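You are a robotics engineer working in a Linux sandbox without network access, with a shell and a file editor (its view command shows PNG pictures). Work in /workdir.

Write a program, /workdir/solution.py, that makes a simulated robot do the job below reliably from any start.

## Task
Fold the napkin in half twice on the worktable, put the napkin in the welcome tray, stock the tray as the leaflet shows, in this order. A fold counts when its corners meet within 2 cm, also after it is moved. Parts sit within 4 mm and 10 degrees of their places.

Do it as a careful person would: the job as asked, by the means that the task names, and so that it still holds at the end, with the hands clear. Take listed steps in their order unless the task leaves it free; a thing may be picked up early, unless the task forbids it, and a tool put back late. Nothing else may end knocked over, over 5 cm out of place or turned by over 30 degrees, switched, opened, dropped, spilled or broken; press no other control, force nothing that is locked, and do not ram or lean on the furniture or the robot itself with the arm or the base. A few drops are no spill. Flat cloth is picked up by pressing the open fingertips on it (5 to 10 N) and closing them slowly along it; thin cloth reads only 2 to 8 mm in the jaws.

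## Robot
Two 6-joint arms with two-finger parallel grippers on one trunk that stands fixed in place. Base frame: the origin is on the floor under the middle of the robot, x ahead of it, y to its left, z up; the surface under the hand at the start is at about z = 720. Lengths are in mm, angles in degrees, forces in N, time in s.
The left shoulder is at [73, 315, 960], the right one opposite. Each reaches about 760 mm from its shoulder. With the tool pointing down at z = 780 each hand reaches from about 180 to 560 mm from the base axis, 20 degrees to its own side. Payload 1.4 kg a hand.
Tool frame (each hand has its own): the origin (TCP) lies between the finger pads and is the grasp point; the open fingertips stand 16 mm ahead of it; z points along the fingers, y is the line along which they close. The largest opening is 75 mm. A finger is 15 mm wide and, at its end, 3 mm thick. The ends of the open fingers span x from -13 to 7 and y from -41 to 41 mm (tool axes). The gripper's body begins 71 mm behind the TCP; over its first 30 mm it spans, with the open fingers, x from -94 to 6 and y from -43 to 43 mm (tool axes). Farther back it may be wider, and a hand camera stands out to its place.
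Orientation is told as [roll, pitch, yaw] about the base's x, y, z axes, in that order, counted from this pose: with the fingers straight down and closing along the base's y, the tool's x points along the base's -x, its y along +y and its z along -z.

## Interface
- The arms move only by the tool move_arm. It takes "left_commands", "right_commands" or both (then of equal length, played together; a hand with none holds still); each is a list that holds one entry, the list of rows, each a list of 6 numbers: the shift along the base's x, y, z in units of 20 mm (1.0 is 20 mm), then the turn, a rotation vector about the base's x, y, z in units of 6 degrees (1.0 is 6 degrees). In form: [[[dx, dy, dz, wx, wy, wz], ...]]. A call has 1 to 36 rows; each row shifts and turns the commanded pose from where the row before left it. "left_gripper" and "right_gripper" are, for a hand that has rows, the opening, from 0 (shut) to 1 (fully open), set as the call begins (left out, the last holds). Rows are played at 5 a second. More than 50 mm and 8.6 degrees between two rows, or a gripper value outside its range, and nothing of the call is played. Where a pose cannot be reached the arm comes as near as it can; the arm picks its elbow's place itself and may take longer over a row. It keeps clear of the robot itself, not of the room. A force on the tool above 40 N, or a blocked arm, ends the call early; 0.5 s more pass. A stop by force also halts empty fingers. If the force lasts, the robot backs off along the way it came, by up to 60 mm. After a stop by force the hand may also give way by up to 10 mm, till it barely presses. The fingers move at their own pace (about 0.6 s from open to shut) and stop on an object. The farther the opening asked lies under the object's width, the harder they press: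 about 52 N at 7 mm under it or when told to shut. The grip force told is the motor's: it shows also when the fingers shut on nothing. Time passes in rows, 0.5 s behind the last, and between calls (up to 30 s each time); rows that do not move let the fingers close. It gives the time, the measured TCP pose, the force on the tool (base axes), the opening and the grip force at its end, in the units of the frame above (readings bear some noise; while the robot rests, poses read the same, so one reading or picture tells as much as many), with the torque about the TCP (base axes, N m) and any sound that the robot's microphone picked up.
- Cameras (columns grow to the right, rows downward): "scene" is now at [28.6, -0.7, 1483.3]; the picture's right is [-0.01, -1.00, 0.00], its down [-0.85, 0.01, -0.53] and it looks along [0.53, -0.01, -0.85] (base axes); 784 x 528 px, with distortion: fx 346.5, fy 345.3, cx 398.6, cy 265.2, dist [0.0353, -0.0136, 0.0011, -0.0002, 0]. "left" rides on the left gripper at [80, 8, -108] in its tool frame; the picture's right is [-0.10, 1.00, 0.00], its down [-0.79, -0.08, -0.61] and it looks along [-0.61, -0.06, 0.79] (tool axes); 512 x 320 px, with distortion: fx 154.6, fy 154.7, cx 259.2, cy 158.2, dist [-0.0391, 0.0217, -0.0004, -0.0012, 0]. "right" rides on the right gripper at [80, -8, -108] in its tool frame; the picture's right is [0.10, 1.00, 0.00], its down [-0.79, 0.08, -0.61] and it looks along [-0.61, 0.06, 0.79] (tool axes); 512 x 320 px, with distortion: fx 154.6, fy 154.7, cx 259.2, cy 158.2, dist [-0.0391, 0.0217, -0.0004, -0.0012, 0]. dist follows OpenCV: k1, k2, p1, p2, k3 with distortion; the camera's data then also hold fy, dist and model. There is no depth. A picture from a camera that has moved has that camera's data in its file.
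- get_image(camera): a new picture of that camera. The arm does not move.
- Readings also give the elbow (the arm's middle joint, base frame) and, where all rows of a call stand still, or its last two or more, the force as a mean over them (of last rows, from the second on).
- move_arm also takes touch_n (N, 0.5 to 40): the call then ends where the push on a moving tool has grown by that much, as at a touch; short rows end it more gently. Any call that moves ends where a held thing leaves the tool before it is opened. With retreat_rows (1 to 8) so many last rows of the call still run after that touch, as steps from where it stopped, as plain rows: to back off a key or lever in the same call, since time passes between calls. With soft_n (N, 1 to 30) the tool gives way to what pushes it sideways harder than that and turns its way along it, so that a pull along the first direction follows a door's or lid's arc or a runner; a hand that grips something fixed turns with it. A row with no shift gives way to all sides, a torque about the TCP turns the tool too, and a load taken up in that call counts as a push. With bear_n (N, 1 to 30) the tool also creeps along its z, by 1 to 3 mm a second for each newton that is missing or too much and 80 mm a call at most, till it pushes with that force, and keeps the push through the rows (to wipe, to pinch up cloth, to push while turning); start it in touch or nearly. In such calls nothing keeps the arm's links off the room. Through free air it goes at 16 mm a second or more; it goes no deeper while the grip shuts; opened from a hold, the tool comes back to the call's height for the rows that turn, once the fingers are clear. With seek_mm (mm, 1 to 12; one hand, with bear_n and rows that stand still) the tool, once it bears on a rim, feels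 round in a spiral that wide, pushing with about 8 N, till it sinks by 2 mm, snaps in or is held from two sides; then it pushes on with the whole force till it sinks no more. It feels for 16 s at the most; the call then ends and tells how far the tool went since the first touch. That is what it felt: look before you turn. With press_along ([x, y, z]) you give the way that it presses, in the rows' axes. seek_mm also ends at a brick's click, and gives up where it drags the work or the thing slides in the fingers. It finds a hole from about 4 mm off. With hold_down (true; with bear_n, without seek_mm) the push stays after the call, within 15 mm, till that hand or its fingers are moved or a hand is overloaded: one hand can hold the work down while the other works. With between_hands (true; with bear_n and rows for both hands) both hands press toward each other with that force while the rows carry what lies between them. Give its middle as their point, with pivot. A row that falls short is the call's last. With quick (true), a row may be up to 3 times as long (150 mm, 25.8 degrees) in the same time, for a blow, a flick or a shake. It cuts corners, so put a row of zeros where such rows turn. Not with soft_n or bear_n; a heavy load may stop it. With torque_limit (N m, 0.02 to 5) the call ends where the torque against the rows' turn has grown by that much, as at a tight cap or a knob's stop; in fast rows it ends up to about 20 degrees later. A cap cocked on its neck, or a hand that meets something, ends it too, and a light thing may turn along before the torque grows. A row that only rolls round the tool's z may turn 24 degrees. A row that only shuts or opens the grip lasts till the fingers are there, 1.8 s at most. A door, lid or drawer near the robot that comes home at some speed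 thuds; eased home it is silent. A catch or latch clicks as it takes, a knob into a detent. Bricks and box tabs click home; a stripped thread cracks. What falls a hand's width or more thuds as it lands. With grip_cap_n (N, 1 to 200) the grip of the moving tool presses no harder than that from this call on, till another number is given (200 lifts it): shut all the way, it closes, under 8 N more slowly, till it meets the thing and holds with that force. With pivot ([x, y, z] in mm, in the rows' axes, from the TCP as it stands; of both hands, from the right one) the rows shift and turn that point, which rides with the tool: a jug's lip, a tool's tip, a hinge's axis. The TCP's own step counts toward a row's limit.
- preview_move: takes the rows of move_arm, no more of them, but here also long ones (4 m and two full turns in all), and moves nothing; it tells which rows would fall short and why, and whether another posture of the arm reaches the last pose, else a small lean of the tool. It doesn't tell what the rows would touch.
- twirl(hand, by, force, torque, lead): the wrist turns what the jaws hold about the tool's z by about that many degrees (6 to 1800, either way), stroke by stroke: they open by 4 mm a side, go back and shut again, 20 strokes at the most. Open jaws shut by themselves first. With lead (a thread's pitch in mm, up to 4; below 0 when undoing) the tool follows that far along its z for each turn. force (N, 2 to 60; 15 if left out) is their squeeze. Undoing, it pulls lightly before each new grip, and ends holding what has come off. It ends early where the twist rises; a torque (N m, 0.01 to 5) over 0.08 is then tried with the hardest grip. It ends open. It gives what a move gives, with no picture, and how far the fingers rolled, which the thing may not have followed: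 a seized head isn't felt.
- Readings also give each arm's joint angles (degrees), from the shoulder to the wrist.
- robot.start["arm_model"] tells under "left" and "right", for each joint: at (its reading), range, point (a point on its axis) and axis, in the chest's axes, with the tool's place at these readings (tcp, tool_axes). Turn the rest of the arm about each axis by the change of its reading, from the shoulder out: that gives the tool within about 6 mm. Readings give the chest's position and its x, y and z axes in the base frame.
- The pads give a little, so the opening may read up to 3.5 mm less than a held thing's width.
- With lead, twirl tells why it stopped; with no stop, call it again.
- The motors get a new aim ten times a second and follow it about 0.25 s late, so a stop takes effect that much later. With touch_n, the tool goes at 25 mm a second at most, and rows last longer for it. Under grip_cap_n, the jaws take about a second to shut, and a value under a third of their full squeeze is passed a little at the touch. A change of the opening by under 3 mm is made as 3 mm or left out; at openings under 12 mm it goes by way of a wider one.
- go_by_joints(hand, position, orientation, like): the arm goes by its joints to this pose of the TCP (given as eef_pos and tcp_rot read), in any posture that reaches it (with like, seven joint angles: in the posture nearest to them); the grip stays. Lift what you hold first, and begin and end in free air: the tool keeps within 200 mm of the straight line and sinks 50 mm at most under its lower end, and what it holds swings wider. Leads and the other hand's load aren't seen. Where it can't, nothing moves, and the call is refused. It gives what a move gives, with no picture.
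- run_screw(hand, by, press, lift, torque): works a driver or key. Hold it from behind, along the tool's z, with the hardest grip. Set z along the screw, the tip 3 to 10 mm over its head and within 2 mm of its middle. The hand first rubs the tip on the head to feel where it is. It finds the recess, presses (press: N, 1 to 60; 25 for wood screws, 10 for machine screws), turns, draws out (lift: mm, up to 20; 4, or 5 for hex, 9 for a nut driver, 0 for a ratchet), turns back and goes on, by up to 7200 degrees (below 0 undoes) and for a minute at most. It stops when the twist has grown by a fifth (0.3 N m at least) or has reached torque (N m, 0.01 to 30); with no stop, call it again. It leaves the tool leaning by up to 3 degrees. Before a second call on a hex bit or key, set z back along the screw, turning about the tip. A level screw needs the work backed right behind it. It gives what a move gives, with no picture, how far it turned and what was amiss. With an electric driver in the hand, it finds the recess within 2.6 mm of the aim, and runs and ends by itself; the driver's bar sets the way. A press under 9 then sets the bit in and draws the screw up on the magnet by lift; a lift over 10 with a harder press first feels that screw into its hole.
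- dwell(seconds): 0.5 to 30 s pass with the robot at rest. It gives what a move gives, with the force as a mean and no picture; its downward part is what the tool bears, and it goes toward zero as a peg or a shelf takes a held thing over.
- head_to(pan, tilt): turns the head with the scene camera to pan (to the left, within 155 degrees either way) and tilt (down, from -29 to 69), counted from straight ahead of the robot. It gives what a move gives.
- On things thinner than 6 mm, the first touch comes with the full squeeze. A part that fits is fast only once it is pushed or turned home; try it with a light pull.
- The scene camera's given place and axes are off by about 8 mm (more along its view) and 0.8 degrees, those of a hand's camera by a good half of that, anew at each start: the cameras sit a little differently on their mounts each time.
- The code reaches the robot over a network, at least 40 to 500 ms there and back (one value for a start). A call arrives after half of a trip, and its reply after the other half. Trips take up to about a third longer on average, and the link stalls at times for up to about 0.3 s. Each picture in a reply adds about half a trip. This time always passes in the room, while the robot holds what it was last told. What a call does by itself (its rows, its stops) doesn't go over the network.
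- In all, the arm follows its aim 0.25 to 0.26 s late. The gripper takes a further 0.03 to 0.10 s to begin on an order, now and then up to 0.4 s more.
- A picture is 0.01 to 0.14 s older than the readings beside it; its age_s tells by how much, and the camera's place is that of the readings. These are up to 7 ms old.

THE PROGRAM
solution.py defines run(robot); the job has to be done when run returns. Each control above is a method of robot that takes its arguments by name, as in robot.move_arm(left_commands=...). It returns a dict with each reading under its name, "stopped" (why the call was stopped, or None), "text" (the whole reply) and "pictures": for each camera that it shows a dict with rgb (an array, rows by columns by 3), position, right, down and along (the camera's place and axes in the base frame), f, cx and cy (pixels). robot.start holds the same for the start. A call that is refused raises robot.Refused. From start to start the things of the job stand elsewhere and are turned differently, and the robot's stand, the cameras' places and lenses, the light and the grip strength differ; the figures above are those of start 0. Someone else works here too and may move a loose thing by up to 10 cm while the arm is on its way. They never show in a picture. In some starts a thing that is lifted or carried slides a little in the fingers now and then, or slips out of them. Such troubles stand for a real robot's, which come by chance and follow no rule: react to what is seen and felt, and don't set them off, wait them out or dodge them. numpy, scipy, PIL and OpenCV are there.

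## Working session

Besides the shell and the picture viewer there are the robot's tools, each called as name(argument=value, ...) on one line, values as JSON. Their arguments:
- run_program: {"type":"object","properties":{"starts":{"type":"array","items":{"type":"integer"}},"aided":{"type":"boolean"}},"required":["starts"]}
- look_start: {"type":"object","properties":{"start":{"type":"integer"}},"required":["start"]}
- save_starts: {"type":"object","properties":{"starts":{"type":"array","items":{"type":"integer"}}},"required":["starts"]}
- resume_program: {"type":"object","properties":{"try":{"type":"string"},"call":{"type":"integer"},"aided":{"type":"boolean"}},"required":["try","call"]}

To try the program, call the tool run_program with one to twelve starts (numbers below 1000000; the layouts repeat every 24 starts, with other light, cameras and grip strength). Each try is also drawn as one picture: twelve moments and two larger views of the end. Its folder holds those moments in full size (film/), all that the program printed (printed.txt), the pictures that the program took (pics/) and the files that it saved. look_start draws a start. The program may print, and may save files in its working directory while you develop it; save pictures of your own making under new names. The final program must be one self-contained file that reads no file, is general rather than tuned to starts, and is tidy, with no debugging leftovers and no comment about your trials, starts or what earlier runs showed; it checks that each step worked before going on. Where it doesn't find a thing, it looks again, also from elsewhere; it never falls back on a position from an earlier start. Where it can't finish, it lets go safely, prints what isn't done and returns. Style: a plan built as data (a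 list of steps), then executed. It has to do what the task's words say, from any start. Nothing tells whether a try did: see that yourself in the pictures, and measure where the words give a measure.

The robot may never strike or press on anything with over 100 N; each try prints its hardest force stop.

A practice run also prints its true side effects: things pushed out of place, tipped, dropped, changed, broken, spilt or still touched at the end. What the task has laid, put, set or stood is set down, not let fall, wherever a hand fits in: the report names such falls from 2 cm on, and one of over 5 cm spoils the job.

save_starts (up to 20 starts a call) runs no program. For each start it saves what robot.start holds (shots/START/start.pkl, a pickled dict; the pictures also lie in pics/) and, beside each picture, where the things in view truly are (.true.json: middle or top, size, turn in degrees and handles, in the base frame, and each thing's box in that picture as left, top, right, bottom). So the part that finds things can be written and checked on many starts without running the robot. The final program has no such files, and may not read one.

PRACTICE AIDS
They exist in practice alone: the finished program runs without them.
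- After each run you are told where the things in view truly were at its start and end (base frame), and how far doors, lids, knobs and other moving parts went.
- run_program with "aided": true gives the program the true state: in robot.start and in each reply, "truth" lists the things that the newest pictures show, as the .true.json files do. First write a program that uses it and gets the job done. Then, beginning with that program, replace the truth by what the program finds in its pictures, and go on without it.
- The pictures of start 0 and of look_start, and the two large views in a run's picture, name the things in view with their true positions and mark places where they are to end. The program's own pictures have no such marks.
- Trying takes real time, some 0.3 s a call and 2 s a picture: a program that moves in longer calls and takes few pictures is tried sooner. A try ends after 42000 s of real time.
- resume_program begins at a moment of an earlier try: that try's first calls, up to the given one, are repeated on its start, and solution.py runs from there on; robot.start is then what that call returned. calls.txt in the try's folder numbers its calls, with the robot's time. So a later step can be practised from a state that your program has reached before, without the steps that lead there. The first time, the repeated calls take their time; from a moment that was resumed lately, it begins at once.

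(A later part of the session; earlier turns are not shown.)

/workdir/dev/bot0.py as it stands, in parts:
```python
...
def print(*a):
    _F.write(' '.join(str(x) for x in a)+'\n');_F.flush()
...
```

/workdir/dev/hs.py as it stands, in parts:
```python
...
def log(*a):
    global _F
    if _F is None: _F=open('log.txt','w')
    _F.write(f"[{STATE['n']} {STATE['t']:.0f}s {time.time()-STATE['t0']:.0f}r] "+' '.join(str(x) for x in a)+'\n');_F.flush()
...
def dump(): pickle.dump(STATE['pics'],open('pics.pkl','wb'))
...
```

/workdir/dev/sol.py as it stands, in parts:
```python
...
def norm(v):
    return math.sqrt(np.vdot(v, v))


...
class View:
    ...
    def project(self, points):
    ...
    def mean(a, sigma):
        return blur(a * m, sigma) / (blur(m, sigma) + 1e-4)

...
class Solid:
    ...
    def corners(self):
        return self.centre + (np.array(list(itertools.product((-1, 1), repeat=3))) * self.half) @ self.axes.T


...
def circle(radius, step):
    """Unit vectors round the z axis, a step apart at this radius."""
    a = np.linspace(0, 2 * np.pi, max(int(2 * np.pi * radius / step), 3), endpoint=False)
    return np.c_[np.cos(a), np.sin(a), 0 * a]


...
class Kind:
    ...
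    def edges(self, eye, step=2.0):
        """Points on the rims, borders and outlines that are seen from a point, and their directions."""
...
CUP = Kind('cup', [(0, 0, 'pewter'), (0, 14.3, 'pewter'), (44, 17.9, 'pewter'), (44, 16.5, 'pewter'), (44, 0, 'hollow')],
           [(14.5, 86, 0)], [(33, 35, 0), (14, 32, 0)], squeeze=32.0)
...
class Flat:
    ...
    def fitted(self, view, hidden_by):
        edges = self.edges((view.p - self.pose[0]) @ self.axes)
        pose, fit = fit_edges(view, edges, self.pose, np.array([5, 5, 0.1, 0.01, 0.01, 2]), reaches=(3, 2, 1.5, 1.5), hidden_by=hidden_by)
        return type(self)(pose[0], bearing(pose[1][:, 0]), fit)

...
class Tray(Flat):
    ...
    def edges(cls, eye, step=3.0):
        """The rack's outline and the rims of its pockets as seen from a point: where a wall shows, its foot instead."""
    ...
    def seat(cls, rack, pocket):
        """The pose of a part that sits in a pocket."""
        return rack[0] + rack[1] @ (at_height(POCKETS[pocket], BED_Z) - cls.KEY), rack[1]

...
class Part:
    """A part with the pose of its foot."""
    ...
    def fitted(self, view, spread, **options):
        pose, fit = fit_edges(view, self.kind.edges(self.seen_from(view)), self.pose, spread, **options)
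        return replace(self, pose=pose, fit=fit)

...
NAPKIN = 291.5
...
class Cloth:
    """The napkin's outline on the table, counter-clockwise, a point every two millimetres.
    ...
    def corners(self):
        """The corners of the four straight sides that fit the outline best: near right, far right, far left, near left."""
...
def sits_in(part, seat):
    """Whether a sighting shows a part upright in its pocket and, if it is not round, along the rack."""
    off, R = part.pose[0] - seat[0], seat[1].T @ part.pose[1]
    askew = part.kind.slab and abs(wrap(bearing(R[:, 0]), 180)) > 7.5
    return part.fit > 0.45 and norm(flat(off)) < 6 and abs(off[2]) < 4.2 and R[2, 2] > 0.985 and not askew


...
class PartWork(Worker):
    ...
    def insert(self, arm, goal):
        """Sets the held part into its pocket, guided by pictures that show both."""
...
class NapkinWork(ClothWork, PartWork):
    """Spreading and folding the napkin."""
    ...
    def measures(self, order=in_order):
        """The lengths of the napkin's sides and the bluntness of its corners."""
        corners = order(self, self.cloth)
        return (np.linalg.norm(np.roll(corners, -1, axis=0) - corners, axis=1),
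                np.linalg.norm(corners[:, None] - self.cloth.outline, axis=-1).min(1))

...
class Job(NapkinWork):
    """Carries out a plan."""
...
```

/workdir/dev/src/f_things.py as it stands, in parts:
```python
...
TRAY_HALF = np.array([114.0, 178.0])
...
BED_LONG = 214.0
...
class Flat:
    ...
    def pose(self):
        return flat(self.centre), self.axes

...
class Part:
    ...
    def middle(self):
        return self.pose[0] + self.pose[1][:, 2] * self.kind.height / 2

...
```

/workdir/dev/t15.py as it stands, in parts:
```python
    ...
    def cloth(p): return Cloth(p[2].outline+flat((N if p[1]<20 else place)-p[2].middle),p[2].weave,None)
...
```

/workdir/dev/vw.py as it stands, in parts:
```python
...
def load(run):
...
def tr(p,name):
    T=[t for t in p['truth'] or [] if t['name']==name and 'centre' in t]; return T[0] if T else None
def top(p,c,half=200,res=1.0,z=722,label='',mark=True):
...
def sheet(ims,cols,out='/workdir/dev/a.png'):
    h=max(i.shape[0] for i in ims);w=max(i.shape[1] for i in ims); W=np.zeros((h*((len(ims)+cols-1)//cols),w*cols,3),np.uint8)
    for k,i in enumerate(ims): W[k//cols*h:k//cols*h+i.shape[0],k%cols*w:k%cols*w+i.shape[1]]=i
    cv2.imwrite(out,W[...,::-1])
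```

```bash
cd /workdir/dev; grep -n -E "SEATED|PICK|TROUBLE" ../runs/132_start1219/log.txt | head -24 | cut -c1-160
```

```text
11:[21 53s 93r] PICK left flask ypl [-1.7 30.   0. ] w 40 pad 0.0 open 64 cost 1.5 err [-0.3 -0.9 -1.1] goal None [358.2   4.5 720. ]
21:[37 97s 149r] PICK right flask ypl [39.6 -0.   0. ] w 40 pad 0.0 open 64 cost 0.0 err [0.8 1.1 1.2] goal 0 [ 425.6 -251.9  726. ]
44:[59 134s 208r] SEATED flask
48:[68 156s 231r] PICK left honey jar ypl [-39.9   5.   -0. ] w 40 pad 0.0 open 64 cost 0.4 err [ 1.8 -0.2 -0.7] goal None [358.2   4.5 720. ]
65:[94 242s 329r] TROUBLE the honey jar is seen differently each time ['stock', 'make', 'pick']
69:[102 267s 354r] PICK right honey jar ypl [46.2 20.   0. ] w 40 pad 8.0 open 64 cost 1.0 err [ 0.3 -0.1  0.7] goal 3 [ 587.4 -219.5  726. ]
87:[123 303s 418r] SEATED honey jar
91:[133 330s 447r] PICK right apricot jar ypl [60.8 40.   0. ] w 40 pad 0.0 open 64 cost 2.6 err [ 0.6  1.2 -4.2] goal 2 [ 533.5 -230.3  726. ]
114:[154 371s 525r] SEATED apricot jar
118:[162 392s 550r] PICK left cranberry jar ypl [-9.8 25.   0. ] w 40 pad 0.0 open 64 cost 0.9 err [ 0.1 -0.2 -1.6] goal None [406.2   4.5 720. ]
128:[178 433s 599r] PICK right cranberry jar ypl [38.6  5.  -0. ] w 40 pad 0.0 open 64 cost 2.7 err [0.4 0.2 1.3] goal 1 [ 479.7 -241.1  726. ]
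178:[232 522s 737r] SEATED cranberry jar
182:[240 542s 757r] PICK left cup ypl [ 0.2 -0.   0. ] w 35 pad 0.0 open 59 cost 0.0 err [-0.6  0.2 -1.2] goal None [422.2   4.5 720. ]
190:[250 567s 789r] TROUBLE nothing can be taken out of the way ['stock', 'make_room']
192:[251 567s 793r] TROUBLE nothing can be taken out of the way ['stock', 'make_room']
194:[252 567s 796r] TROUBLE nothing can be taken out of the way ['stock', 'make_room']
196:[253 567s 799r] TROUBLE nothing can be taken out of the way ['stock', 'make_room']
198:[254 567s 803r] TROUBLE nothing can be taken out of the way ['stock', 'make_room']
200:[255 567s 806r] TROUBLE nothing can be taken out of the way ['stock', 'make_room']
202:[256 567s 810r] TROUBLE nothing can be taken out of the way ['stock', 'make_room']
204:[257 567s 813r] TROUBLE nothing can be taken out of the way ['stock', 'make_room']
206:[258 567s 817r] TROUBLE nothing can be taken out of the way ['stock', 'make_room']
208:[259 567s 820r] TROUBLE nothing can be taken out of the way ['stock', 'make_room']
210:[260 567s 823r] TROUBLE nothing can be taken out of the way ['stock', 'make_room']
```

```bash
cd /workdir/dev; cat > t226.py <<'E'
from vw import *
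import hl,os
ims=[]
for d in sorted(glob.glob('/workdir/runs/132_*')+glob.glob('/workdir/runs/131_*')):
    r=os.path.basename(d)
    if 'RES packet' not in open(d+'/log.txt').read(): continue
    P=load(r)
    for p in P:
        if p.get('what')=='fold_again' and p['tag']=='scene':
            C=np.array(tr(p,'napkin')['own_corners']); g=max(norm(a-b) for a in C for b in C)
            ims.append(top(p,p['cloth'].middle,115,0.75,label=f"{r[-4:]} {g:.0f} z{(C[:,2]-720).astype(int)}"))
sheet(ims,5)
E
python t226.py
```

```text
(no output)
```

View /workdir/dev/a.png

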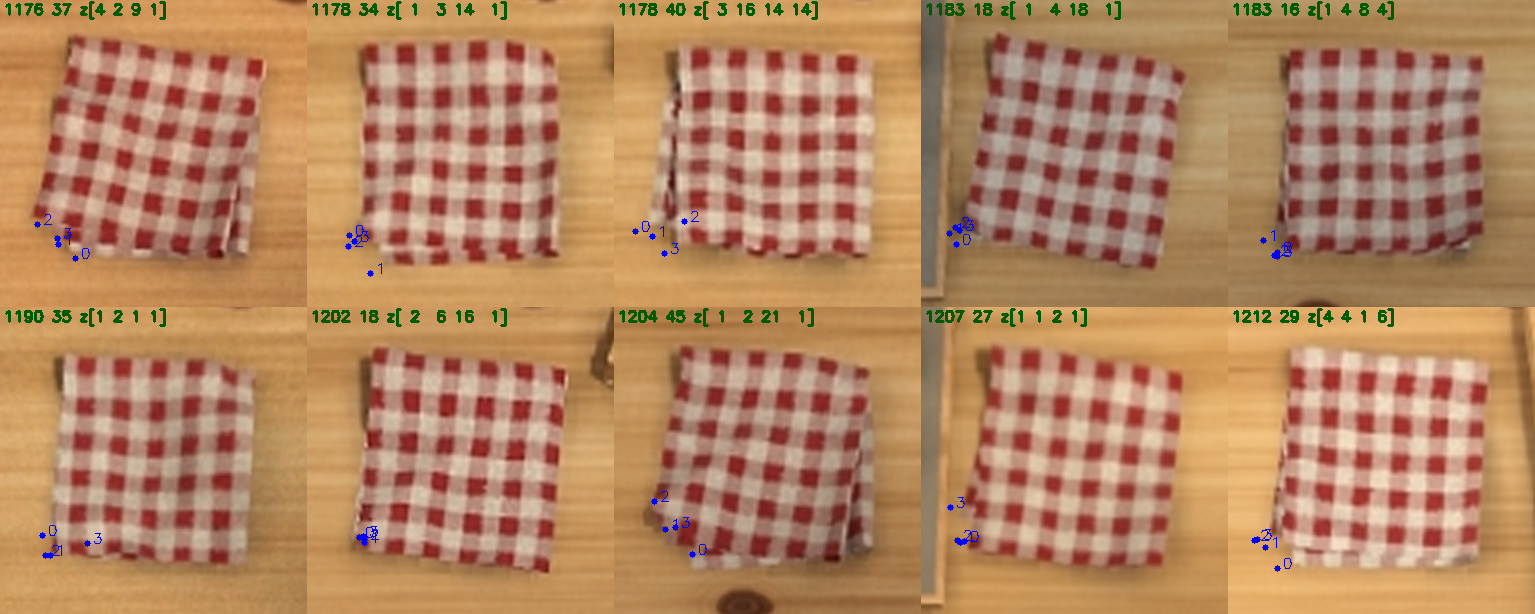

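```bash
cd /workdir/dev; cat > t227.py <<'E'
from vw import *
import hl
ims=[]
def crop(v,c,s=3,w=480):
    im=cv2.resize(v.rgb,None,fx=s,fy=s,interpolation=cv2.INTER_CUBIC); return cv2.getRectSubPix(im,(w,w),tuple(map(float,v.project(np.array(c,float))*s)))
P=load('132_start1219'); p=[p for p in P if p['tag']=='scene'][-1]; ims.append(crop(p['view'],[380,260,730],3))
for x in p['parts']: print(x.kind.name,x.middle.round(),x.pose[1][:,2].round(2),round(x.score))
P=load('132_start1208'); p=[p for p in P if p.get('what')=='seated'][-1]; ims.append(crop(p['view'],p['seat'][0]+20*Z,3)); p=[p for p in P if p['tag']=='scene'][-1]; ims.append(crop(p['view'],[530,-520,740],5))
sheet(ims,3,'/workdir/dev/b.png')
E
python t227.py; cat src/f_things.py | sed -n '/^def sightings/,$p'; cat src/f_things.py | sed -n '/^class Part/,/^def sightings/p' | head -90
```

```text
bell [392. 140. 736.] [ 0.2 -1.  -0. ] 1329
cup [547. 351. 751.] [0. 0. 1.] 1106
cup [422.   9. 742.] [0. 0. 1.] 1053
heart [324. 335. 736.] [-1.  -0.1  0.2] 873
def sightings(votes, kind, middle, floor, reach, step):
    """A part near a point, standing and in each way that it can lie."""
    view, found = votes.view, []
    for rest, yaws in [((0, 0, 0), range(0, 180, 30) if kind.slab else [0])] + [(rest, range(0, 360, 20)) for rest in kind.rests]:
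        start = flat(view.on_plane(view.project(middle), floor(middle) + (rest[0] or kind.height / 2)))
        part = Part(kind, votes.search(kind, resting(kind, rest, floor), start, reach, step, yaws, EDGE_WIDTH)[1])
        found.append(part.fitted(view, np.array([2, 2, 0.1, 0.1, 0.1, 3]), reaches=(1.5, 1.5)).scored(votes))
    return found


def close_sighting(votes, expected, guesses, floor, hand):
    """A part near where it is expected, or like one of some guesses, in a hand's picture in which the pixels `hand` are hidden."""
    view, kind, found = votes.view, expected.kind, []
    guessed = sorted((Part(kind, pose).scored(votes) for pose in guesses), key=lambda part: -part.score)[:3]
    for part in sightings(votes, kind, expected.middle, floor, 20, 4) + [expected] + guessed:
        middle, (foot, R) = part.middle, part.pose
        tries = [part.pose]
        if abs(R[2, 2]) > 0.98 and not kind.slab and kind.height < 60:
            tries.append((2 * middle - foot, R * [1, -1, -1]))
        if abs(R[2, 2]) < 0.35:
            tries += [resting(kind, part.rest, floor)(middle[None], bearing(R[:, 2]) + 90 + spin) for spin in (-20, 20, 160, 180, 200)]
        for p, R in tries:
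            guess = Part(kind, (p.ravel(), R))
            for spread in ([4, 4, 1.0, 1, 1, 10], [2, 2, 2, 4, 4, 4]):
                guess = guess.fitted(view, np.array(spread), reaches=(4, 3, 2, 1.5), hidden_by=hand)
                found.append(guess.scored(votes))
    return max(found, key=lambda part: part.score * part.fit ** 2 * (1 - 0.5 * abs(part.pose[1][2, 2]) * math.hypot(*part.pose[1][2, :2]))
               * (1 - 0.2 * (part.pose[1][2, 2] < -0.7)))


def silhouette(view, solids):
    """The pixels that solids cover."""
    mask = np.zeros(view.rgb.shape[:2], np.uint8)
    for solid in solids:
        cv2.fillConvexPoly(mask, cv2.convexHull(np.round(view.project(solid.corners())).astype(np.int32)), 1)
    return mask > 0


def find_parts(votes, table, floor, kinds, known):
    """The best sighting for each of the kinds in a head picture, so that no two claim the same spot.

    A kind is searched for unless its `known` parts still show where they were.
    """
    points = table.points[:300, 20:-10] + [-20, 0, 26]
    choices = [replace(part, score=part.fitted(votes.view, np.array([2, 2, 0.1, 0.1, 0.1, 3]), reaches=(1.5, 1.5)).scored(votes).score)
               for part in known]
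    for kind in dict.fromkeys(kinds):
        if sum(part.kind is kind and part.score > SURE for part in choices) < kinds.count(kind):
            for peak in votes.peaks(kind.colours, points, 6 + kind.height / 6, 3 + 3 * kinds.count(kind)):
                choices += sightings(votes, kind, peak, floor, 6 * (2 + kind.height // 40), 6)
    found, wanted = [], list(kinds)
    while wanted:
        choices = [part for part in choices if part.kind in wanted]
        if not choices:
            break
        best = max(choices, key=lambda part: part.score)
        found.append(best)
        wanted.remove(best.kind)
        votes = votes.without(best.pixels(votes.view))
        choices = [part.scored(votes) if norm(part.middle - best.middle) < 130 else part for part in choices]
    return found
class Part:
    """A part with the pose of its foot."""
    kind: Kind
    pose: tuple
    fit: float = 1.0
    score: float = 0.0

    @property
    def middle(self):
        return self.pose[0] + self.pose[1][:, 2] * self.kind.height / 2

    @property
    def lying(self):
        return bool(self.pose[1][2, 2] < 0.7)

    @property
    def rest(self):
        return min(self.kind.rests, key=lambda rest: abs(math.sin(math.radians(rest[2])) - abs(self.pose[1][2, 0])))

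    def solids(self):
        (p, R), (top, _, _), radius = self.pose, self.kind.profile[-1], self.kind.widest
        solids = [Solid(p + R[:, 2] * top / 2, R, np.array([radius, radius, top / 2]), True)]
        if self.kind.slab:
            half = np.array([np.max(self.kind.slab[0], axis=0)[0], self.kind.slab[1] / 2, (self.kind.height - top) / 2])
            solids.append(Solid(p + R[:, 2] * (top + half[2]), R, half))
        return solids

    def seen_from(self, view):
        return (view.p - self.pose[0]) @ self.pose[1]

    def pixels(self, view):
        points = self.pose[0] + self.kind.whole_skin(3.0).points @ self.pose[1].T
        return cv2.fillConvexPoly(np.zeros(view.rgb.shape[:2], np.uint8), cv2.convexHull(np.round(view.project(points)).astype(np.int32)), 1) > 0

    def fitted(self, view, spread, **options):
        pose, fit = fit_edges(view, self.kind.edges(self.seen_from(view)), self.pose, spread, **options)
        return replace(self, pose=pose, fit=fit)

    def scored(self, votes):
        eye, placed = self.seen_from(votes.view), (self.pose[0][None], self.pose[1])
        score = votes.scores(self.kind.skin(eye, 3.0), *placed) + 3.0 * EDGE_WIDTH * votes.outlines(self.kind.edges(eye, 3.0), *placed)
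        return replace(self, score=score[0] * self.fit)


def resting(kind, rest, floor):
    """For a search: the poses of a part that stands or lies with its middle over given places."""
    height, tilt, roll = rest

    def posed(places, yaw):
        R = turn(np.radians(yaw) * Z) @ turn(np.radians(tilt) * X) @ turn(np.radians(roll) * Z)
        return places * [1, 1, 0] - flat(R[:, 2]) * kind.height / 2 + (floor(places) + height)[:, None] * Z, R
    return posed


def sightings(votes, kind, middle, floor, reach, step):
```

View /workdir/dev/b.png

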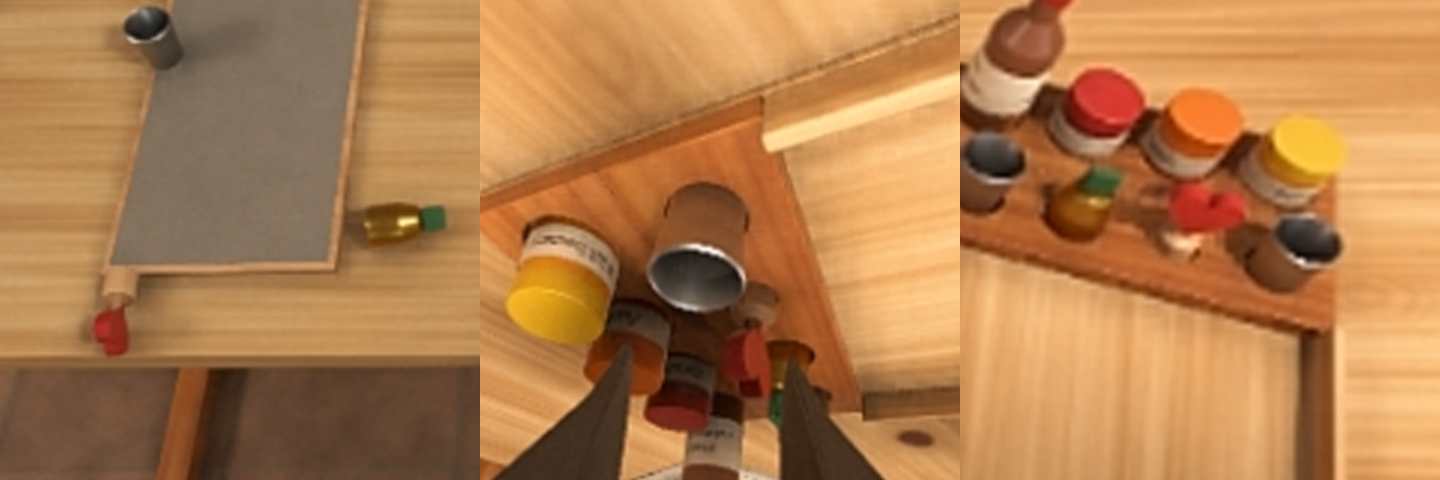

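```bash
cd /workdir/dev; cat > t228.py <<'E'
from vw import *
import hl,os
np.set_printoptions(precision=1,suppress=True)
for d in sorted(glob.glob('/workdir/runs/132_*')+glob.glob('/workdir/runs/114_*')):
    if 'INPOCKET' not in open(d+'/log.txt').read(): continue
    for p in load(os.path.basename(d)):
        if p.get('what')=='seated':
            kind=p['parts'][0].kind; seat=p['seat']; v=p['view']
            s=Part(kind,seat).fitted(v,np.array([1.5,1.5,2,2,2,6]),reaches=(4,3,2,1.5,1.5),hidden_by=p['hand']); R=seat[1].T@s.pose[1]
            if kind is CUP or not sits_in(s,seat): print(d[-4:],p['n'],kind.name,p['pocket'],sits_in(s,seat),f'{s.fit:.2f}',s.pose[0]-seat[0],f'{np.degrees(np.arccos(R[2,2])):.0f}',sits_in(p['parts'][0],seat))
E
python t228.py; grep -E "^\[42[01] " ../runs/132_start1208/log.txt | cut -c1-200; python - <<'E'
import pickle,sys; sys.path.insert(0,'/workdir/dev')
from sol import *
H=pickle.load(open('heads.pkl','rb')); print(len(H),H[0].keys(),sorted({h['n']%24 for h in H}))
E
cat mock.py | head -30 | cut -c1-220; ls ../shots | tr '\n' ' ' | cut -c1-400; sed -n 240,256p src/e_models.py
```

```text
1012 1040 cup 4 True 0.65 [1.4 1.  0.9] 1 True
1012 1127 cup 7 True 0.68 [-0.  -0.2  0.4] 2 True
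1013 666 cup 4 True 0.48 [-0.   0.3  0.3] 1 True
1013 715 cup 7 False 0.45 [ 1.2 -0.2 -1. ] 1 True
1013 730 cup 7 True 0.53 [ 0.9 -0.2  0.1] 1 True
1021 529 cup 4 True 0.59 [-0.4  0.1 -0.1] 1 True
1021 618 cup 7 True 0.60 [ 1.2  0.1 -0.7] 0 True
1021 625 heart 6 False 0.49 [ 0.3 -0.1  0.1] 0 False
1021 629 heart 6 False 0.44 [-0.4 -0.6 -0.5] 1 False
1021 639 heart 6 False 0.48 [-0.5 -0.4 -0.3] 0 False
1021 643 heart 6 False 0.42 [-0.4 -0.2 -0.5] 1 False
1021 752 cup 7 False 0.29 [ 1.5 -1.2  1.8] 2 False
1021 756 cup 7 False 0.24 [ 0.1 -0.9  0.2] 0 False
1021 809 cup 7 True 0.56 [-0.5  0.5 -1.4] 1 True
1025 1944 cup 7 True 0.63 [ 1.6 -0.   0. ] 1 True
1025 2004 cup 4 True 0.64 [-0.7  0.8  0.1] 1 True
1027 1258 cup 7 True 0.58 [0.6 0.1 0.4] 1 True
1027 1418 cup 4 True 0.63 [1.1 1.1 1.2] 1 True
1200 387 cup 4 True 0.54 [ 1.5  0.9 -0.2] 1 True
1200 434 cup 7 True 0.53 [-0.5  0.7 -1. ] 2 True
1205 452 cup 4 True 0.60 [ 0.1 -0.2  0.5] 0 True
1205 490 cup 7 True 0.57 [ 1.  -0.9  0.2] 0 True
1205 505 cup 4 True 0.53 [ 0.1 -1.7 -1.5] 2 True
1208 355 cup 4 True 0.66 [1.1 0.4 0.2] 2 True
1208 421 cup 7 False 0.21 [ 0.2 -0.6  0. ] 1 False
[421 927s 1318r]   rack fit 0.41 [-2.6 -2.7 -0.8] [ 0.4  0.1 -1.7]
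[421 927s 1318r] INPOCKET cup False [39.6 39.2 28.7] tilt 90 yaw 75 fit 0.43 score 357 true [-0.3 -1.2  0. ] tilt 0
23 dict_keys(['n', 'view', 'mid']) [0, 1, 2, 3, 4, 5, 6, 7, 8, 9, 10, 11, 12, 13, 14, 15, 16, 17, 18, 20, 21, 22, 23]
"""offline kinematic stand-in for the robot"""
import sys,json,pickle; sys.path.insert(0,'/workdir/dev')
import sol
from sol import *
import hs
import traceback
NAMES=['finger']*2*len(FINGER)+['body']*9+['neck','m1','m2','wrist','rod','rod','cam']+['fore']*7+['upper']*2+['mot']*2
class Mock:
    class Refused(Exception): pass
    def __init__(s,n):
        s.start=pickle.load(open(f'/workdir/shots/{n%24}/start.pkl','rb')); s.arms={k:Arm(k,s.start) for k in('left','right')}
        s.cmd={k:a.read for k,a in s.arms.items()}; s.qc={k:a.q.copy() for k,a in s.arms.items()}; s.open={k:75. for k in s.arms}
        s.t=0; s.solids=lambda:[]; s.held=1.5; s.reset()
    def reset(s): s.gap=s.room=1e3; s.j3=1e3; s.short=0
    def reply(s,text=''):
        r=dict(stopped=None,text=text,time_s=s.t)
        for k,a in s.arms.items():
            p,R=a.chain.pose(a.q); y=hs.ypl(R); q=np.zeros(7); q[JOINTS]=np.degrees(a.q)
            r.update({k+'_eef_pos':p,k+'_tcp_rot':[y[2],-y[1],y[0]],k+'_joint angles':q,k+'_opening':s.open[k],k+'_finger_force':20,k+'_contact_force':[0,0,0]})
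        return r
    def head_to(s,**k): return s.reply()
    def dwell(s,**k): return s.reply()
    def move_arm(s,**k):
        if 'bear_n' in k:
            for h in s.arms:
                if h+'_commands' in k: k[h+'_commands'][0][0]=[0,0,-.25,0,0,0]
        c0=dict(s.cmd); text=''; n=max(len(k.get(a+'_commands',[[]])[0]) for a in s.arms); assert 1<=n<=36; s.t+=n/5+.8
        for h in s.arms:
            if h+'_gripper' in k: s.open[h]=k[h+'_gripper']*75 or s.held
        for i in range(n):
0 1 10 11 12 13 136 14 15 16 17 18 19 2 20 21 22 23 24 25 26 27 28 29 3 30 31 32 33 34 35 36 37 38 39 4 40 41 42 43 5 6 7 8 9 
LOBE = [(0, 26), (14, 38), (18.5, 44), (19, 51), (15.5, 57.5), (9, 60), (3, 58), (0, 55.5)]
FLASK = Kind('flask', [(0, 0, 'brown'), (0, 19.5, 'brown'), (29, 20, 'brown'), (64.5, 20, 'label'), (78, 19.7, 'brown'), (94, 9.3, 'brown'),
                       (112, 9.3, 'brown'), (112, 10, 'red'), (122, 10, 'red'), (122, 0, 'red')],
             [(20, 90, 0)], [(66, 40, 0), (48, 40, 0), (20, 40, 0)], seems_farther=-0.9)
CRANBERRY = jar('cranberry jar', 'crimson', 'red')
APRICOT = jar('apricot jar', 'orange', 'orange')
HONEY = jar('honey jar', 'amber', 'yellow')
CUP = Kind('cup', [(0, 0, 'pewter'), (0, 14.3, 'pewter'), (44, 17.9, 'pewter'), (44, 16.5, 'pewter'), (44, 0, 'hollow')],
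           [(14.5, 86, 0)], [(33, 35, 0), (14, 32, 0)], squeeze=32.0)
BELL = Kind('bell', [(0, 0, 'brass'), (0, 15.7, 'brass'), (24, 15.6, 'brass'), (40, 9.3, 'brass'), (40, 0, 'brass')], [(16, 90, 0)],
            [(50, 6, 0), (25, 31, 90), (25, 31, 0), (25, 31, 45), (25, 31, 135)], (rectangle(-8.2, 8.2, 40, 55.7), 6.0, 'green'))
HEART = Kind('heart', [(0, 0, 'peg'), (0, 11, 'peg'), (22, 11, 'peg'), (22, 0, 'peg')], [(14.5, 99, 0), (11, 81, 90)],
             [(46, 9, 0), (48, 38, 90), (12, 22, 90)], (LOBE + [(-x, z) for x, z in LOBE[-2:0:-1]], 9.0, 'red'))


def nudged(pose, step):
    return pose[0] + step[:3], turn(step[3:]) @ pose[1]
```

```bash
cd /workdir/dev; for s in 1219 1200 1205 1208; do echo == $s; grep -E "TROUBLE" ../runs/132_start$s/log.txt | cut -c1-150 | sed 's/^\[[^]]*\]//' | uniq -c | head; done;  awk -F'[][ ]' '$2>=128 && $2<=232' ../runs/132_start1219/log.txt | grep -E "OFF|OVER|RIM|DOWN|KEPT|INPO|PICK|TROU" | tail -42 | cut -c1-150; awk -F'[][ ]' '$2>=78 && $2<=102' ../runs/132_start1219/log.txt | grep -E "SIGHT|look|OBS" | cut -c1-200
```

```text
== 1219
      1  TROUBLE the honey jar is seen differently each time ['stock', 'make', 'pick']
     15  TROUBLE nothing can be taken out of the way ['stock', 'make_room']
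== 1200
      1  TROUBLE the right hand cannot reach [ 584. -440.  805.] ['aim', 'bring_over', 'low_way', 'first']
== 1205
      1  TROUBLE stopped in row 22 (left hand): the held thing left the tool; the commanded pose is now the measured one ['make', 'set_down', '
== 1208
      1  TROUBLE the cup cannot be set down as it is held ['insert', 'aim', 'bring_over', 'first']
      1  TROUBLE the right hand cannot reach [ 513. -556.  805.] ['aim', 'bring_over', 'low_way', 'first']
      1  TROUBLE the cup does not sit in its pocket ['stock', 'make', 'insert']
     13  TROUBLE the cup is not where it was seen ['stock', 'make', 'pick', 'sight']
[133 330s 447r] PICK right apricot jar ypl [60.8 40.   0. ] w 40 pad 0.0 open 64 cost 2.6 err [ 0.6  1.2 -4.2] goal 2 [ 533.5 -230.3  726. ]
[136 340s 475r]   OFF [-2.5 -4.7 61.8] true [-5.3 -4.9 39. ] tilt 2
[138 346s 486r]   OFF [-7.3  1.3 57.4] true [-7.3  1.1 34. ] tilt 2
[141 352s 493r]   OVER [ 0.1  0.3 15.4] F [0.3 0.  0.2]
[142 354s 496r]   RIM [ 2.   0.5 10.6] F [-0.3  0.   1.4]
[143 356s 499r]   DOWN [2.3 1.  9.8] F [-3.1 -1.3  6.4]
[148 363s 511r]   OVER [-0.1 -0.9 15.6] F [ 3.3  0.3 -3. ]
[149 364s 514r]   RIM [-2.8  0.4  3.6] F [1.6 1.1 2.7]
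[150 366s 517r]   DOWN [-2.8  0.6 -0.6] F [-1.6 -0.2  5.9]
[151 366s 518r]   KEPT 0 [-1.   0.1  0.7]
[154 371s 525r] INPOCKET apricot jar True [ 0.4 -0.3 -0.6] tilt 1 yaw 2 fit 0.69 score 0 true [-1.3 -1.9  0. ] tilt 0
[162 392s 550r] PICK left cranberry jar ypl [-9.8 25.   0. ] w 40 pad 0.0 open 64 cost 0.9 err [ 0.1 -0.2 -1.6] goal None [406.2   4.5 720. ]
[178 433s 599r] PICK right cranberry jar ypl [38.6  5.  -0. ] w 40 pad 0.0 open 64 cost 2.7 err [0.4 0.2 1.3] goal 1 [ 479.7 -241.1  726. ]
[181 441s 618r]   OFF [-6.  -3.8 62.9] true [-7.3 -4.4 40. ] tilt 2
[183 445s 625r]   OFF [-0.  -0.3 58.7] true [-1.3 -0.4 35. ] tilt 2
[186 451s 632r]   OVER [-0.1  0.2 15.4] F [-5.9 -1.   0.5]
[187 453s 634r]   RIM [ 3.   0.5 10.4] F [-0.9  0.   1.9]
[188 454s 637r]   DOWN [2.9 0.7 9.9] F [ 0.5 -0.8  5.8]
[193 461s 648r]   OVER [-4.1  1.3 13. ] F [ 4.8  0.7 -2.7]
[194 463s 650r]   RIM [-4.7  3.3 10.4] F [-6.  -1.6  5.2]
[195 465s 653r]   DOWN [-4.5  3.3 10.5] F [-3.8 -1.3  4.7]
[198 468s 659r]   OFF [-4.   3.1 42.8] true [-5.3  2.6 19. ] tilt 3
[203 476s 670r]   OVER [ 0.4 -0.6 14.5] F [ 4.1  0.6 -2.1]
[204 478s 672r]   RIM [ 2.2  0.9 10.1] F [-6.3 -0.3  0.1]
[205 480s 674r]   DOWN [2.5 0.6 9. ] F [-5.2 -2.2  4.1]
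[208 484s 681r]   OVER [ 0.   0.1 14.1] F [-2.4  0.5 -1.5]
[209 486s 683r]   RIM [-0.8  1.8  7.5] F [-3.2 -0.7  7.5]
[210 487s 686r]   DOWN [-0.7  1.9  7.9] F [-3.  -0.7  4.4]
[213 491s 693r]   OFF [-9.3 -0.2 47.2] true [-10.3  -0.4  24. ] tilt 3
[215 496s 702r]   OFF [-8.6 -0.9 51.1] true [-9.3 -1.4 28. ] tilt 3
[219 503s 711r]   OVER [-0.1  0.1 15.5] F [-5.5 -1.4  0.5]
[220 505s 713r]   RIM [ 1.2 -2.  11.4] F [0.  0.1 4.3]
[221 506s 716r]   DOWN [ 1.2 -2.  11.5] F [2.5 1.1 3.7]
[226 513s 726r]   OVER [-0.6  0.2 13.4] F [ 0.3  1.3 -1.6]
[227 515s 728r]   RIM [-3.4  0.9 -0.5] F [2.2 0.2 4.6]
[228 516s 730r]   DOWN [-3.4  0.9 -0.4] F [1.4 0.2 4.8]
[229 516s 731r]   KEPT 0 [-0.3  0.  -0. ]
[232 522s 737r] INPOCKET cranberry jar True [-0.4  1.3 -0.5] tilt 1 yaw -1 fit 0.74 score 0 true [-2.3  1.6  0. ] tilt 0
[78 181s 261r] OBSERVE cpu 1.1 tray [-0.2  2.3] 0.3 [537.0, -367.0] 11.0
[80 189s 268r]   look right fit 0.86 innov [-1.1 -0.  -0.3] [-0.  -0.2  0.1] resid [-0.1 -0.  -0. ] at [354.8   5.7 823.3] [40.7 -5.8  0.9] mount [-4.6  3.2 -1.8] 0.99
[80 189s 269r] SIGHT honey jar err [0.8 4.  1.7] tilt 168/0 moved [-1.1  3.5  1.7] score 1787 fit 0.83
[84 208s 291r]   look left fit 0.62 innov [-10.1  13.9   1.1] [-2.4 -3.5  1.1] resid [-10.1  13.9   1.1] at [355.6  18.3 802.1] [-123.    37.9    2.7] mount [-0.1  1.7 -2.8] 0.98
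[84 208s 292r] SIGHT honey jar err [-2.5  8.9 -3. ] tilt 2/0 moved [-3.3  4.8 -4.6] score 1545 fit 0.78
[88 220s 304r]   look right fit 0.89 innov [-0.5 -0.9 -0.5] [ 0.  -0.1 -0.1] resid [-0.1 -0.1 -0.1] at [352.5  11.1 820.1] [52.1 -4.7  0.1] mount [-4.6  3.2 -1.8] 0.99
[88 220s 304r] SIGHT honey jar err [0.7 4.2 0.5] tilt 169/0 moved [ 3.2 -4.6  3.5] score 1663 fit 0.81
[92 237s 324r]   look left fit 0.76 innov [-5.8  8.3 -0.4] [-1.7 -1.8  1. ] resid [-1.   1.2 -0.8] at [345.6  20.1 816.8] [-112.    40.2    5.5] mount [-0.2  1.7 -2.6] 0.98
[92 237s 324r] SIGHT honey jar err [-4.  13.1 -2.2] tilt 1/0 moved [-4.7  8.8 -2.7] score 1677 fit 0.79
[97 252s 339r] OBSERVE cpu 1.6 tray [-0.1  2.3] 0.3 [537.0, -367.0] 11.0
[99 260s 348r]   look right fit 0.90 innov [ 0.7 -2.5 -0.8] [0.8 0.7 0.4] resid [ 0. -0. -0.] at [349.5   1.2 825.9] [40.7 18.9  0.9] mount [-4.6  3.2 -1.8] 0.99
[99 260s 348r] SIGHT honey jar err [-0.9  3.3 -1.4] tilt 1/0 moved [ 0.7  0.9 -1.4] score 1616 fit 0.66
```

```bash
cd /workdir/dev; cat > t229.py <<'E'
"""all packets with measures -> /tmp/pk.pkl"""
from vw import *
import hl,os
from multiprocessing import Pool
def one(r):
    out=[]
    try: P=load(r)
    except Exception: return out
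    S=[p for p in P if p['tag']=='scene' and p.get('cloth') is not None and tr(p,'napkin') and 'own_corners' in tr(p,'napkin')]
    def M(p,order):
        w=Job.__new__(Job); w.cloth=Cloth(**{k:getattr(p['cloth'],k,None) for k in('outline','weave','points','redness')}); C=np.array(tr(p,'napkin')['own_corners']); K=w.cloth.corners()
        w.grips=[2*K.mean(0)-C.mean(0)] if order is NapkinWork.from_tip else p.get('grips',[]); return w.measures(order)
    def G(p): C=np.array(tr(p,'napkin')['own_corners']); return [norm(C[i]-C[j]) for i,j in ((0,1),(2,3),(1,2),(3,0),(0,2),(1,3))]
    for i,p in enumerate(S):
        if p.get('what')!='fold_again' or p['cloth'].area>.4*NAPKIN**2: continue
        st=next((q for q in S[:i][::-1] if q.get('what')=='swivel'),None); nx=next((q for q in S[i+1:] if q.get('what')),None); nx=nx if nx and nx['what']=='put_in_tray' else None
        out.append(dict(r=r,n=p['n'],m=M(p,NapkinWork.from_tip),g=G(p),area=p['cloth'].area,st=st and M(st,NapkinWork.in_order),sg=st and sorted(G(st))[1],t=nx and M(nx,NapkinWork.from_tip),tg=nx and G(nx),tn=nx and nx['n'],ins=nx and ((nx['cloth'].outline-nx['tray'].bed)@nx['tray'].axes)[:,:2]))
    return out
if __name__=='__main__':
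    with Pool(2) as Q: A=sum(Q.map(one,[os.path.basename(d) for n in sys.argv[1:] for d in glob.glob(f'/workdir/runs/{n}_*')]),[])
    pickle.dump(A,open('/tmp/pk.pkl','wb')); I=lambda a:' '.join(f'{v:3.0f}' for v in a)
    for x in sorted(A,key=lambda x:max(*np.abs(x['m'][0]-149),x['m'][1][2])):
        s=max(*np.abs(x['m'][0]-149),x['m'][1][2])
        if s<15 or max(x['g'])<21: print(f"{x['r'][:3]}.{x['r'][-3:]} {s:4.1f} g{max(x['g']):3.0f}/{max(x['g'][:4]):2.0f} s",I(x['m'][0]-149),'b',I(x['m'][1]),f"a{x['area']**.5:.0f}",*(['| st',I(x['st'][0]-[145,288,145,291]),'b',I(x['st'][1][[0,3]]),f"g{x['sg']:.0f}"] if x['st'] else []),*([f"| T g{max(x['tg']):.0f}",I(x['t'][0]-149),'b',I(x['t'][1]),'in',I(np.r_[x['ins'].min(0),x['ins'].max(0)])] if x['t'] else []))
    print(len(A),BED_LONG,TRAY_HALF)
E
python t229.py 095 114 131 132; sed -n '/^class Tray/,/^class /p' src/f_things.py | head -60
```

```text
114.023  2.7 g 13/13 s   1   2   0  -3 b   5   5   3   2 a149 | st  -1  11   0   3 b   0   1 g9
132.202  5.3 g 18/18 s  -5  -0  -1   4 b   6   4   5   5 a148 | st  -1   4  -1   2 b   4   3 g12
114.027  5.6 g 17/17 s  -2   2  -0   2 b   3   3   6  12 a149 | st  -1   5  -1  10 b   7   2 g4
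114.021  5.6 g 17/14 s  -6  -2  -2   1 b   9   6   3  10 a146 | st  -3   4  -2   6 b   2   8 g14
114.012  5.8 g 12/12 s  -0  -3   4  -6 b   5   6   5   7 a147 | st  -1   5  -4   7 b   7   6 g9
114.013  6.8 g  9/ 9 s   2   1   4  -7 b   4   6   6   2 a149 | st  -2   6  -2   7 b   6   4 g7
095.972  6.9 g 11/11 s  -7   6   0  -4 b   4   5   6   3 a147 | st  -3   5  -3   9 b   6   4 g9
131.183  8.0 g 18/18 s  -8   3   0   3 b   5   3   5   7 a148 | st  -2   9  -3   3 b   3   2 g13 | T g11 -13  18   6   0 b   5   4  12   7 in -74 -55 113 119
095.980  8.1 g 10/ 9 s   1  -6   5  -8 b   4   2   2   4 a147 | st  -3   5  -4   3 b   0   3 g8
114.023  8.1 g 31/31 s   8   0  -1  -5 b   3   8   3   3 a149 | st  -3  11   0  -3 b   2   6 g18
114.025  8.3 g 35/29 s  -5   2   2   2 b   3   1   8   5 a149 | st  -1   6  -1   5 b   7   1 g28
131.190  8.4 g 35/35 s  -6   0  -1  -0 b   6   2   8   2 a147 | st  -1   7  -3   5 b   6   1 g6
095.969  9.3 g  9/ 9 s   6   3   2  -9 b   7   6   5   3 a149 | st  -3   4  -5   6 b   4   2 g6
131.183  9.9 g 16/16 s  -7   4   2  -0 b   6   7  10   9 a148 | st  -0   9   3   2 b   3   4 g17 | T g25 -13  11  23   0 b   4   3  12  14 in -80 -75  81  93
114.009 10.0 g 16/16 s  -1  -3  10  -5 b   6   5   9   8 a148 | st  -6   4  -1   7 b   4  10 g17
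132.207 10.0 g 27/27 s  -8  10   3  -1 b   6   1  10   9 a149 | st  -3   9  -1   6 b   1   3 g5 | T g25  -3  11   2  -0 b  13   2  10   7 in -65 -61 127 123
114.011 10.1 g 56/55 s   5  10   0  -7 b   1  15  10   4 a150 | st  -2   9  -1   6 b   1   8 g28
095.976 10.2 g  9/ 8 s   8  -3   5 -10 b  10   7   5   3 a148 | st  -4   7  -4   5 b   4   4 g5
114.016 11.4 g 26/18 s  -3   0  11  -9 b   4   4  11   3 a148 | st   0   6  -1   1 b   1   5 g14
114.014 11.8 g 24/24 s -11  11   2  -1 b   2   1  12   6 a149 | st  -2  -2  -3   3 b   6   6 g12
114.016 12.1 g 25/25 s   3  -1   1 -12 b   7   8   8   6 a146 | st  -1   6  -2   7 b   4   7 g9
095.974 13.8 g 24/23 s  14  -4   2  -4 b   5   6   3   4 a150 | st  -2   6  -1   3 b   4   3 g5
114.025 14.3 g 29/21 s  -4  11  -1   2 b   6   2  14   8 a150 | st  -4   5  -2  12 b   9   3 g14
114.029 14.6 g 17/16 s  -5  15  -3   4 b   4   2   9   7 a151 | st  -4   6  -3   6 b   2   6 g4
46 214.0 [114. 178.]
class Tray(Flat):
    """The welcome tray. In its own axes x runs along the rack's rows and y points to the rack."""
    COLOUR, KEY, REACH = 'rack', np.array([0, (RACK_START + TRAY_HALF[1]) / 2, RACK_Z]), 60
    YAWS, REPEATS = (range(0, 180, 10), range(180, 360, 10)), (0, -55, 55)
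    RACK = rectangle(-TRAY_HALF[0], TRAY_HALF[0], RACK_START, TRAY_HALF[1])

    @classmethod
    @functools.cache
    def whole_skin(cls, step):
        skin = patch(cls.RACK, RACK_Z * Z, X, Y, 'rack', step / 2)
        for x, y, r in POCKETS:
            skin.normals[np.hypot(*(skin.points[:, :2] - [x, y]).T) < r - 3] *= 0
            skin.colours[np.hypot(*(skin.points[:, :2] - [x, y]).T) < r - 3] = 'wood'
        return skin

    @classmethod
    def skin(cls, eye, step):
        return cls.whole_skin(step)

    @classmethod
    def edges(cls, eye, step=3.0):
        """The rack's outline and the rims of its pockets as seen from a point: where a wall shows, its foot instead."""
        lines = strokes(np.array(cls.RACK) @ [X, Y] + RACK_Z * Z, 2 * step)
        lines = np.concatenate([lines, np.cross(lines[:, 1], Z)[:, None]], axis=1)
        ways = np.vstack([circle(r, step) for _, _, r in POCKETS])
        middles = np.array([(x, y, RACK_Z, r) for x, y, r in POCKETS for _ in circle(r, step)])
        rims = np.stack([middles[:, :3] + middles[:, 3:] * ways, np.cross(Z, ways), -ways], axis=1)
        edges = np.vstack([lines, rims])
        return edges[((eye - edges[:, 0]) * edges[:, 2]).sum(1) < 0.1 * np.linalg.norm(eye - edges[:, 0], axis=1), :2]

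    @property
    def bed(self):
        return self.at(0, RACK_START - BED_LONG / 2, BED_Z)

    @property
    def rack(self):
        """The pose of the middle of the rack's top."""
        return self.at(*self.KEY), self.axes

    @property
    def hull(self):
        return self.box(*np.outer(TRAY_HALF, (-1, 1)).ravel(), RIM_Z)

    def rack_seen(self, view, guess, hidden_by, shifts=(0,)):
        """The rack's pose near a guess as a hand's picture shows it, and how well it fits."""
        edges = self.edges((view.p - guess[0]) @ guess[1] + self.KEY) - [self.KEY, 0 * Z]
        return max((fit_edges(view, edges, shifted(guess, flat(shift)), np.array([5, 5, 3, 1, 1, 3]), reaches=(5, 4, 3, 2, 1.5, 1.5), hidden_by=hidden_by)
                    for shift in itertools.product(shifts, repeat=2)), key=lambda fit: fit[1])

    @classmethod
    def seat(cls, rack, pocket):
        """The pose of a part that sits in a pocket."""
        return rack[0] + rack[1] @ (at_height(POCKETS[pocket], BED_Z) - cls.KEY), rack[1]

    def floor(self, points):
        x, y, _ = np.moveaxis((points - self.centre) @ self.axes, -1, 0)
        return np.where((np.abs(x) < TRAY_HALF[0]) & (np.abs(y) < TRAY_HALF[1]), np.where(y > RACK_START, RACK_Z, BED_Z + 7), TABLE_Z)

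    def solids(self):
        w, h = TRAY_HALF
```

```bash
cd /workdir/dev; cat > t230.py <<'E'
from vw import *
import hl
ims=[]
for r,n in(('132_start1208',421),('114_start1021',752),('114_start1021',756),('114_start1013',715)):
    p=[p for p in load(r) if p.get('what')=='seated' and p['n']==n][-1]; v=p['view']; im=cv2.resize(v.rgb,None,fx=5,fy=5,interpolation=cv2.INTER_CUBIC); P,R=p['seat']
    for u in v.project(CUP.edges((v.p-P)@R)[:,0]@R.T+P): cv2.circle(im,tuple((u*5+2).astype(int).tolist()),1,(0,255,0),-1)
    ims.append(cv2.getRectSubPix(im,(380,380),tuple(map(float,v.project(P+25*Z)*5))))
for x in pickle.load(open('/tmp/pk.pkl','rb')):
    if x['t'] and int(x['r'][:3])>130:
        p=[p for p in load(x['r']) if p['n']==x['tn'] and p['tag']=='scene'][-1]; ims.append(top(p,p['tray'].bed,190,1,726,label=f"{x['r'][-4:]} {max(x['tg']):.0f}"))
P=load('132_start1202'); k=[i for i,p in enumerate(P) if p.get('what')=='fold_again'][0]; p=[p for p in P[k+1:] if p['tag']=='scene'][0]; ims.append(top(p,p['cloth'].middle,120,.63))
sheet(ims,4)
E
python t230.py; grep -A14 "RES packet" ../runs/132_start1202/log.txt | cut -c1-200
```

```text
[193 427s 1152r] RES packet True 18 [144. 149. 148. 153.] [6. 4. 5. 5.]
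[193 427s 1152r] SAVED put_in_tray_193 after call 193
[193 427s 1153r] PLAN 4 [('r', array([527., -63., 720.]), 41, 10)]
[195 435s 1161r]   look right fit 0.68 innov [ 0.5 -2.1 -0.4] [ 0.3  0.1 -0.1] resid [ 0.  -0.2 -0. ] at [527.5 -63.8 804.7] [41.2 14.5 -1.3] mount [11.2 -4.5 -2.7] 0.93
[200 443s 1196r] NOTE ('anchor', 33.6, np.float64(-3.3))
[201 445s 1208r] NOTE ('anchor', 15.5, np.float64(-3.4))
[202 446s 1218r] NOTE ('anchor', 0.0, np.float64(0.4))
[203 448s 1226r]   grip right 0.0 38.7N nib [512.4 -40.4 725.6] [41.  10.7 -0.4] F [7.8 2.9 0.8]
[205 450s 1233r]   grip right 26.0 0.1N nib [529.3 -63.5 738.1] [40.8 10.6 -0.3] F [-8.1 -4.3  1.5]
[206 452s 1235r] RES trouble the napkin is not in the fingers
[206 452s 1235r] SAVED spread_206 after call 206
[209 459s 1243r] OBSERVE cpu 1.2 tray [-1.  -0.5] -0.5 [565.0, -314.0] 158.0
[209 459s 1243r] CLOTH area 0.26 sides [143. 151. 151. 148.] blunt [3. 5. 7. 6.] gaps [8, 17, 11, 3, 18, 7] xy 11 z [2, 5, 16, 1]
[209 459s 1243r] PLAN 4 [('l', array([433.,  48., 723.]), 0, 0)]
[211 466s 1250r]   look left fit 0.84 innov [-1.6 -0.6  0.5] [ 0.1  0.3 -0.1] resid [ 0. -0.  0.] at [433.1  47.2 806.7] [-0.3 -1.5  0.4] mount [ 1.2  0.6 -9.4] 0.96
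```

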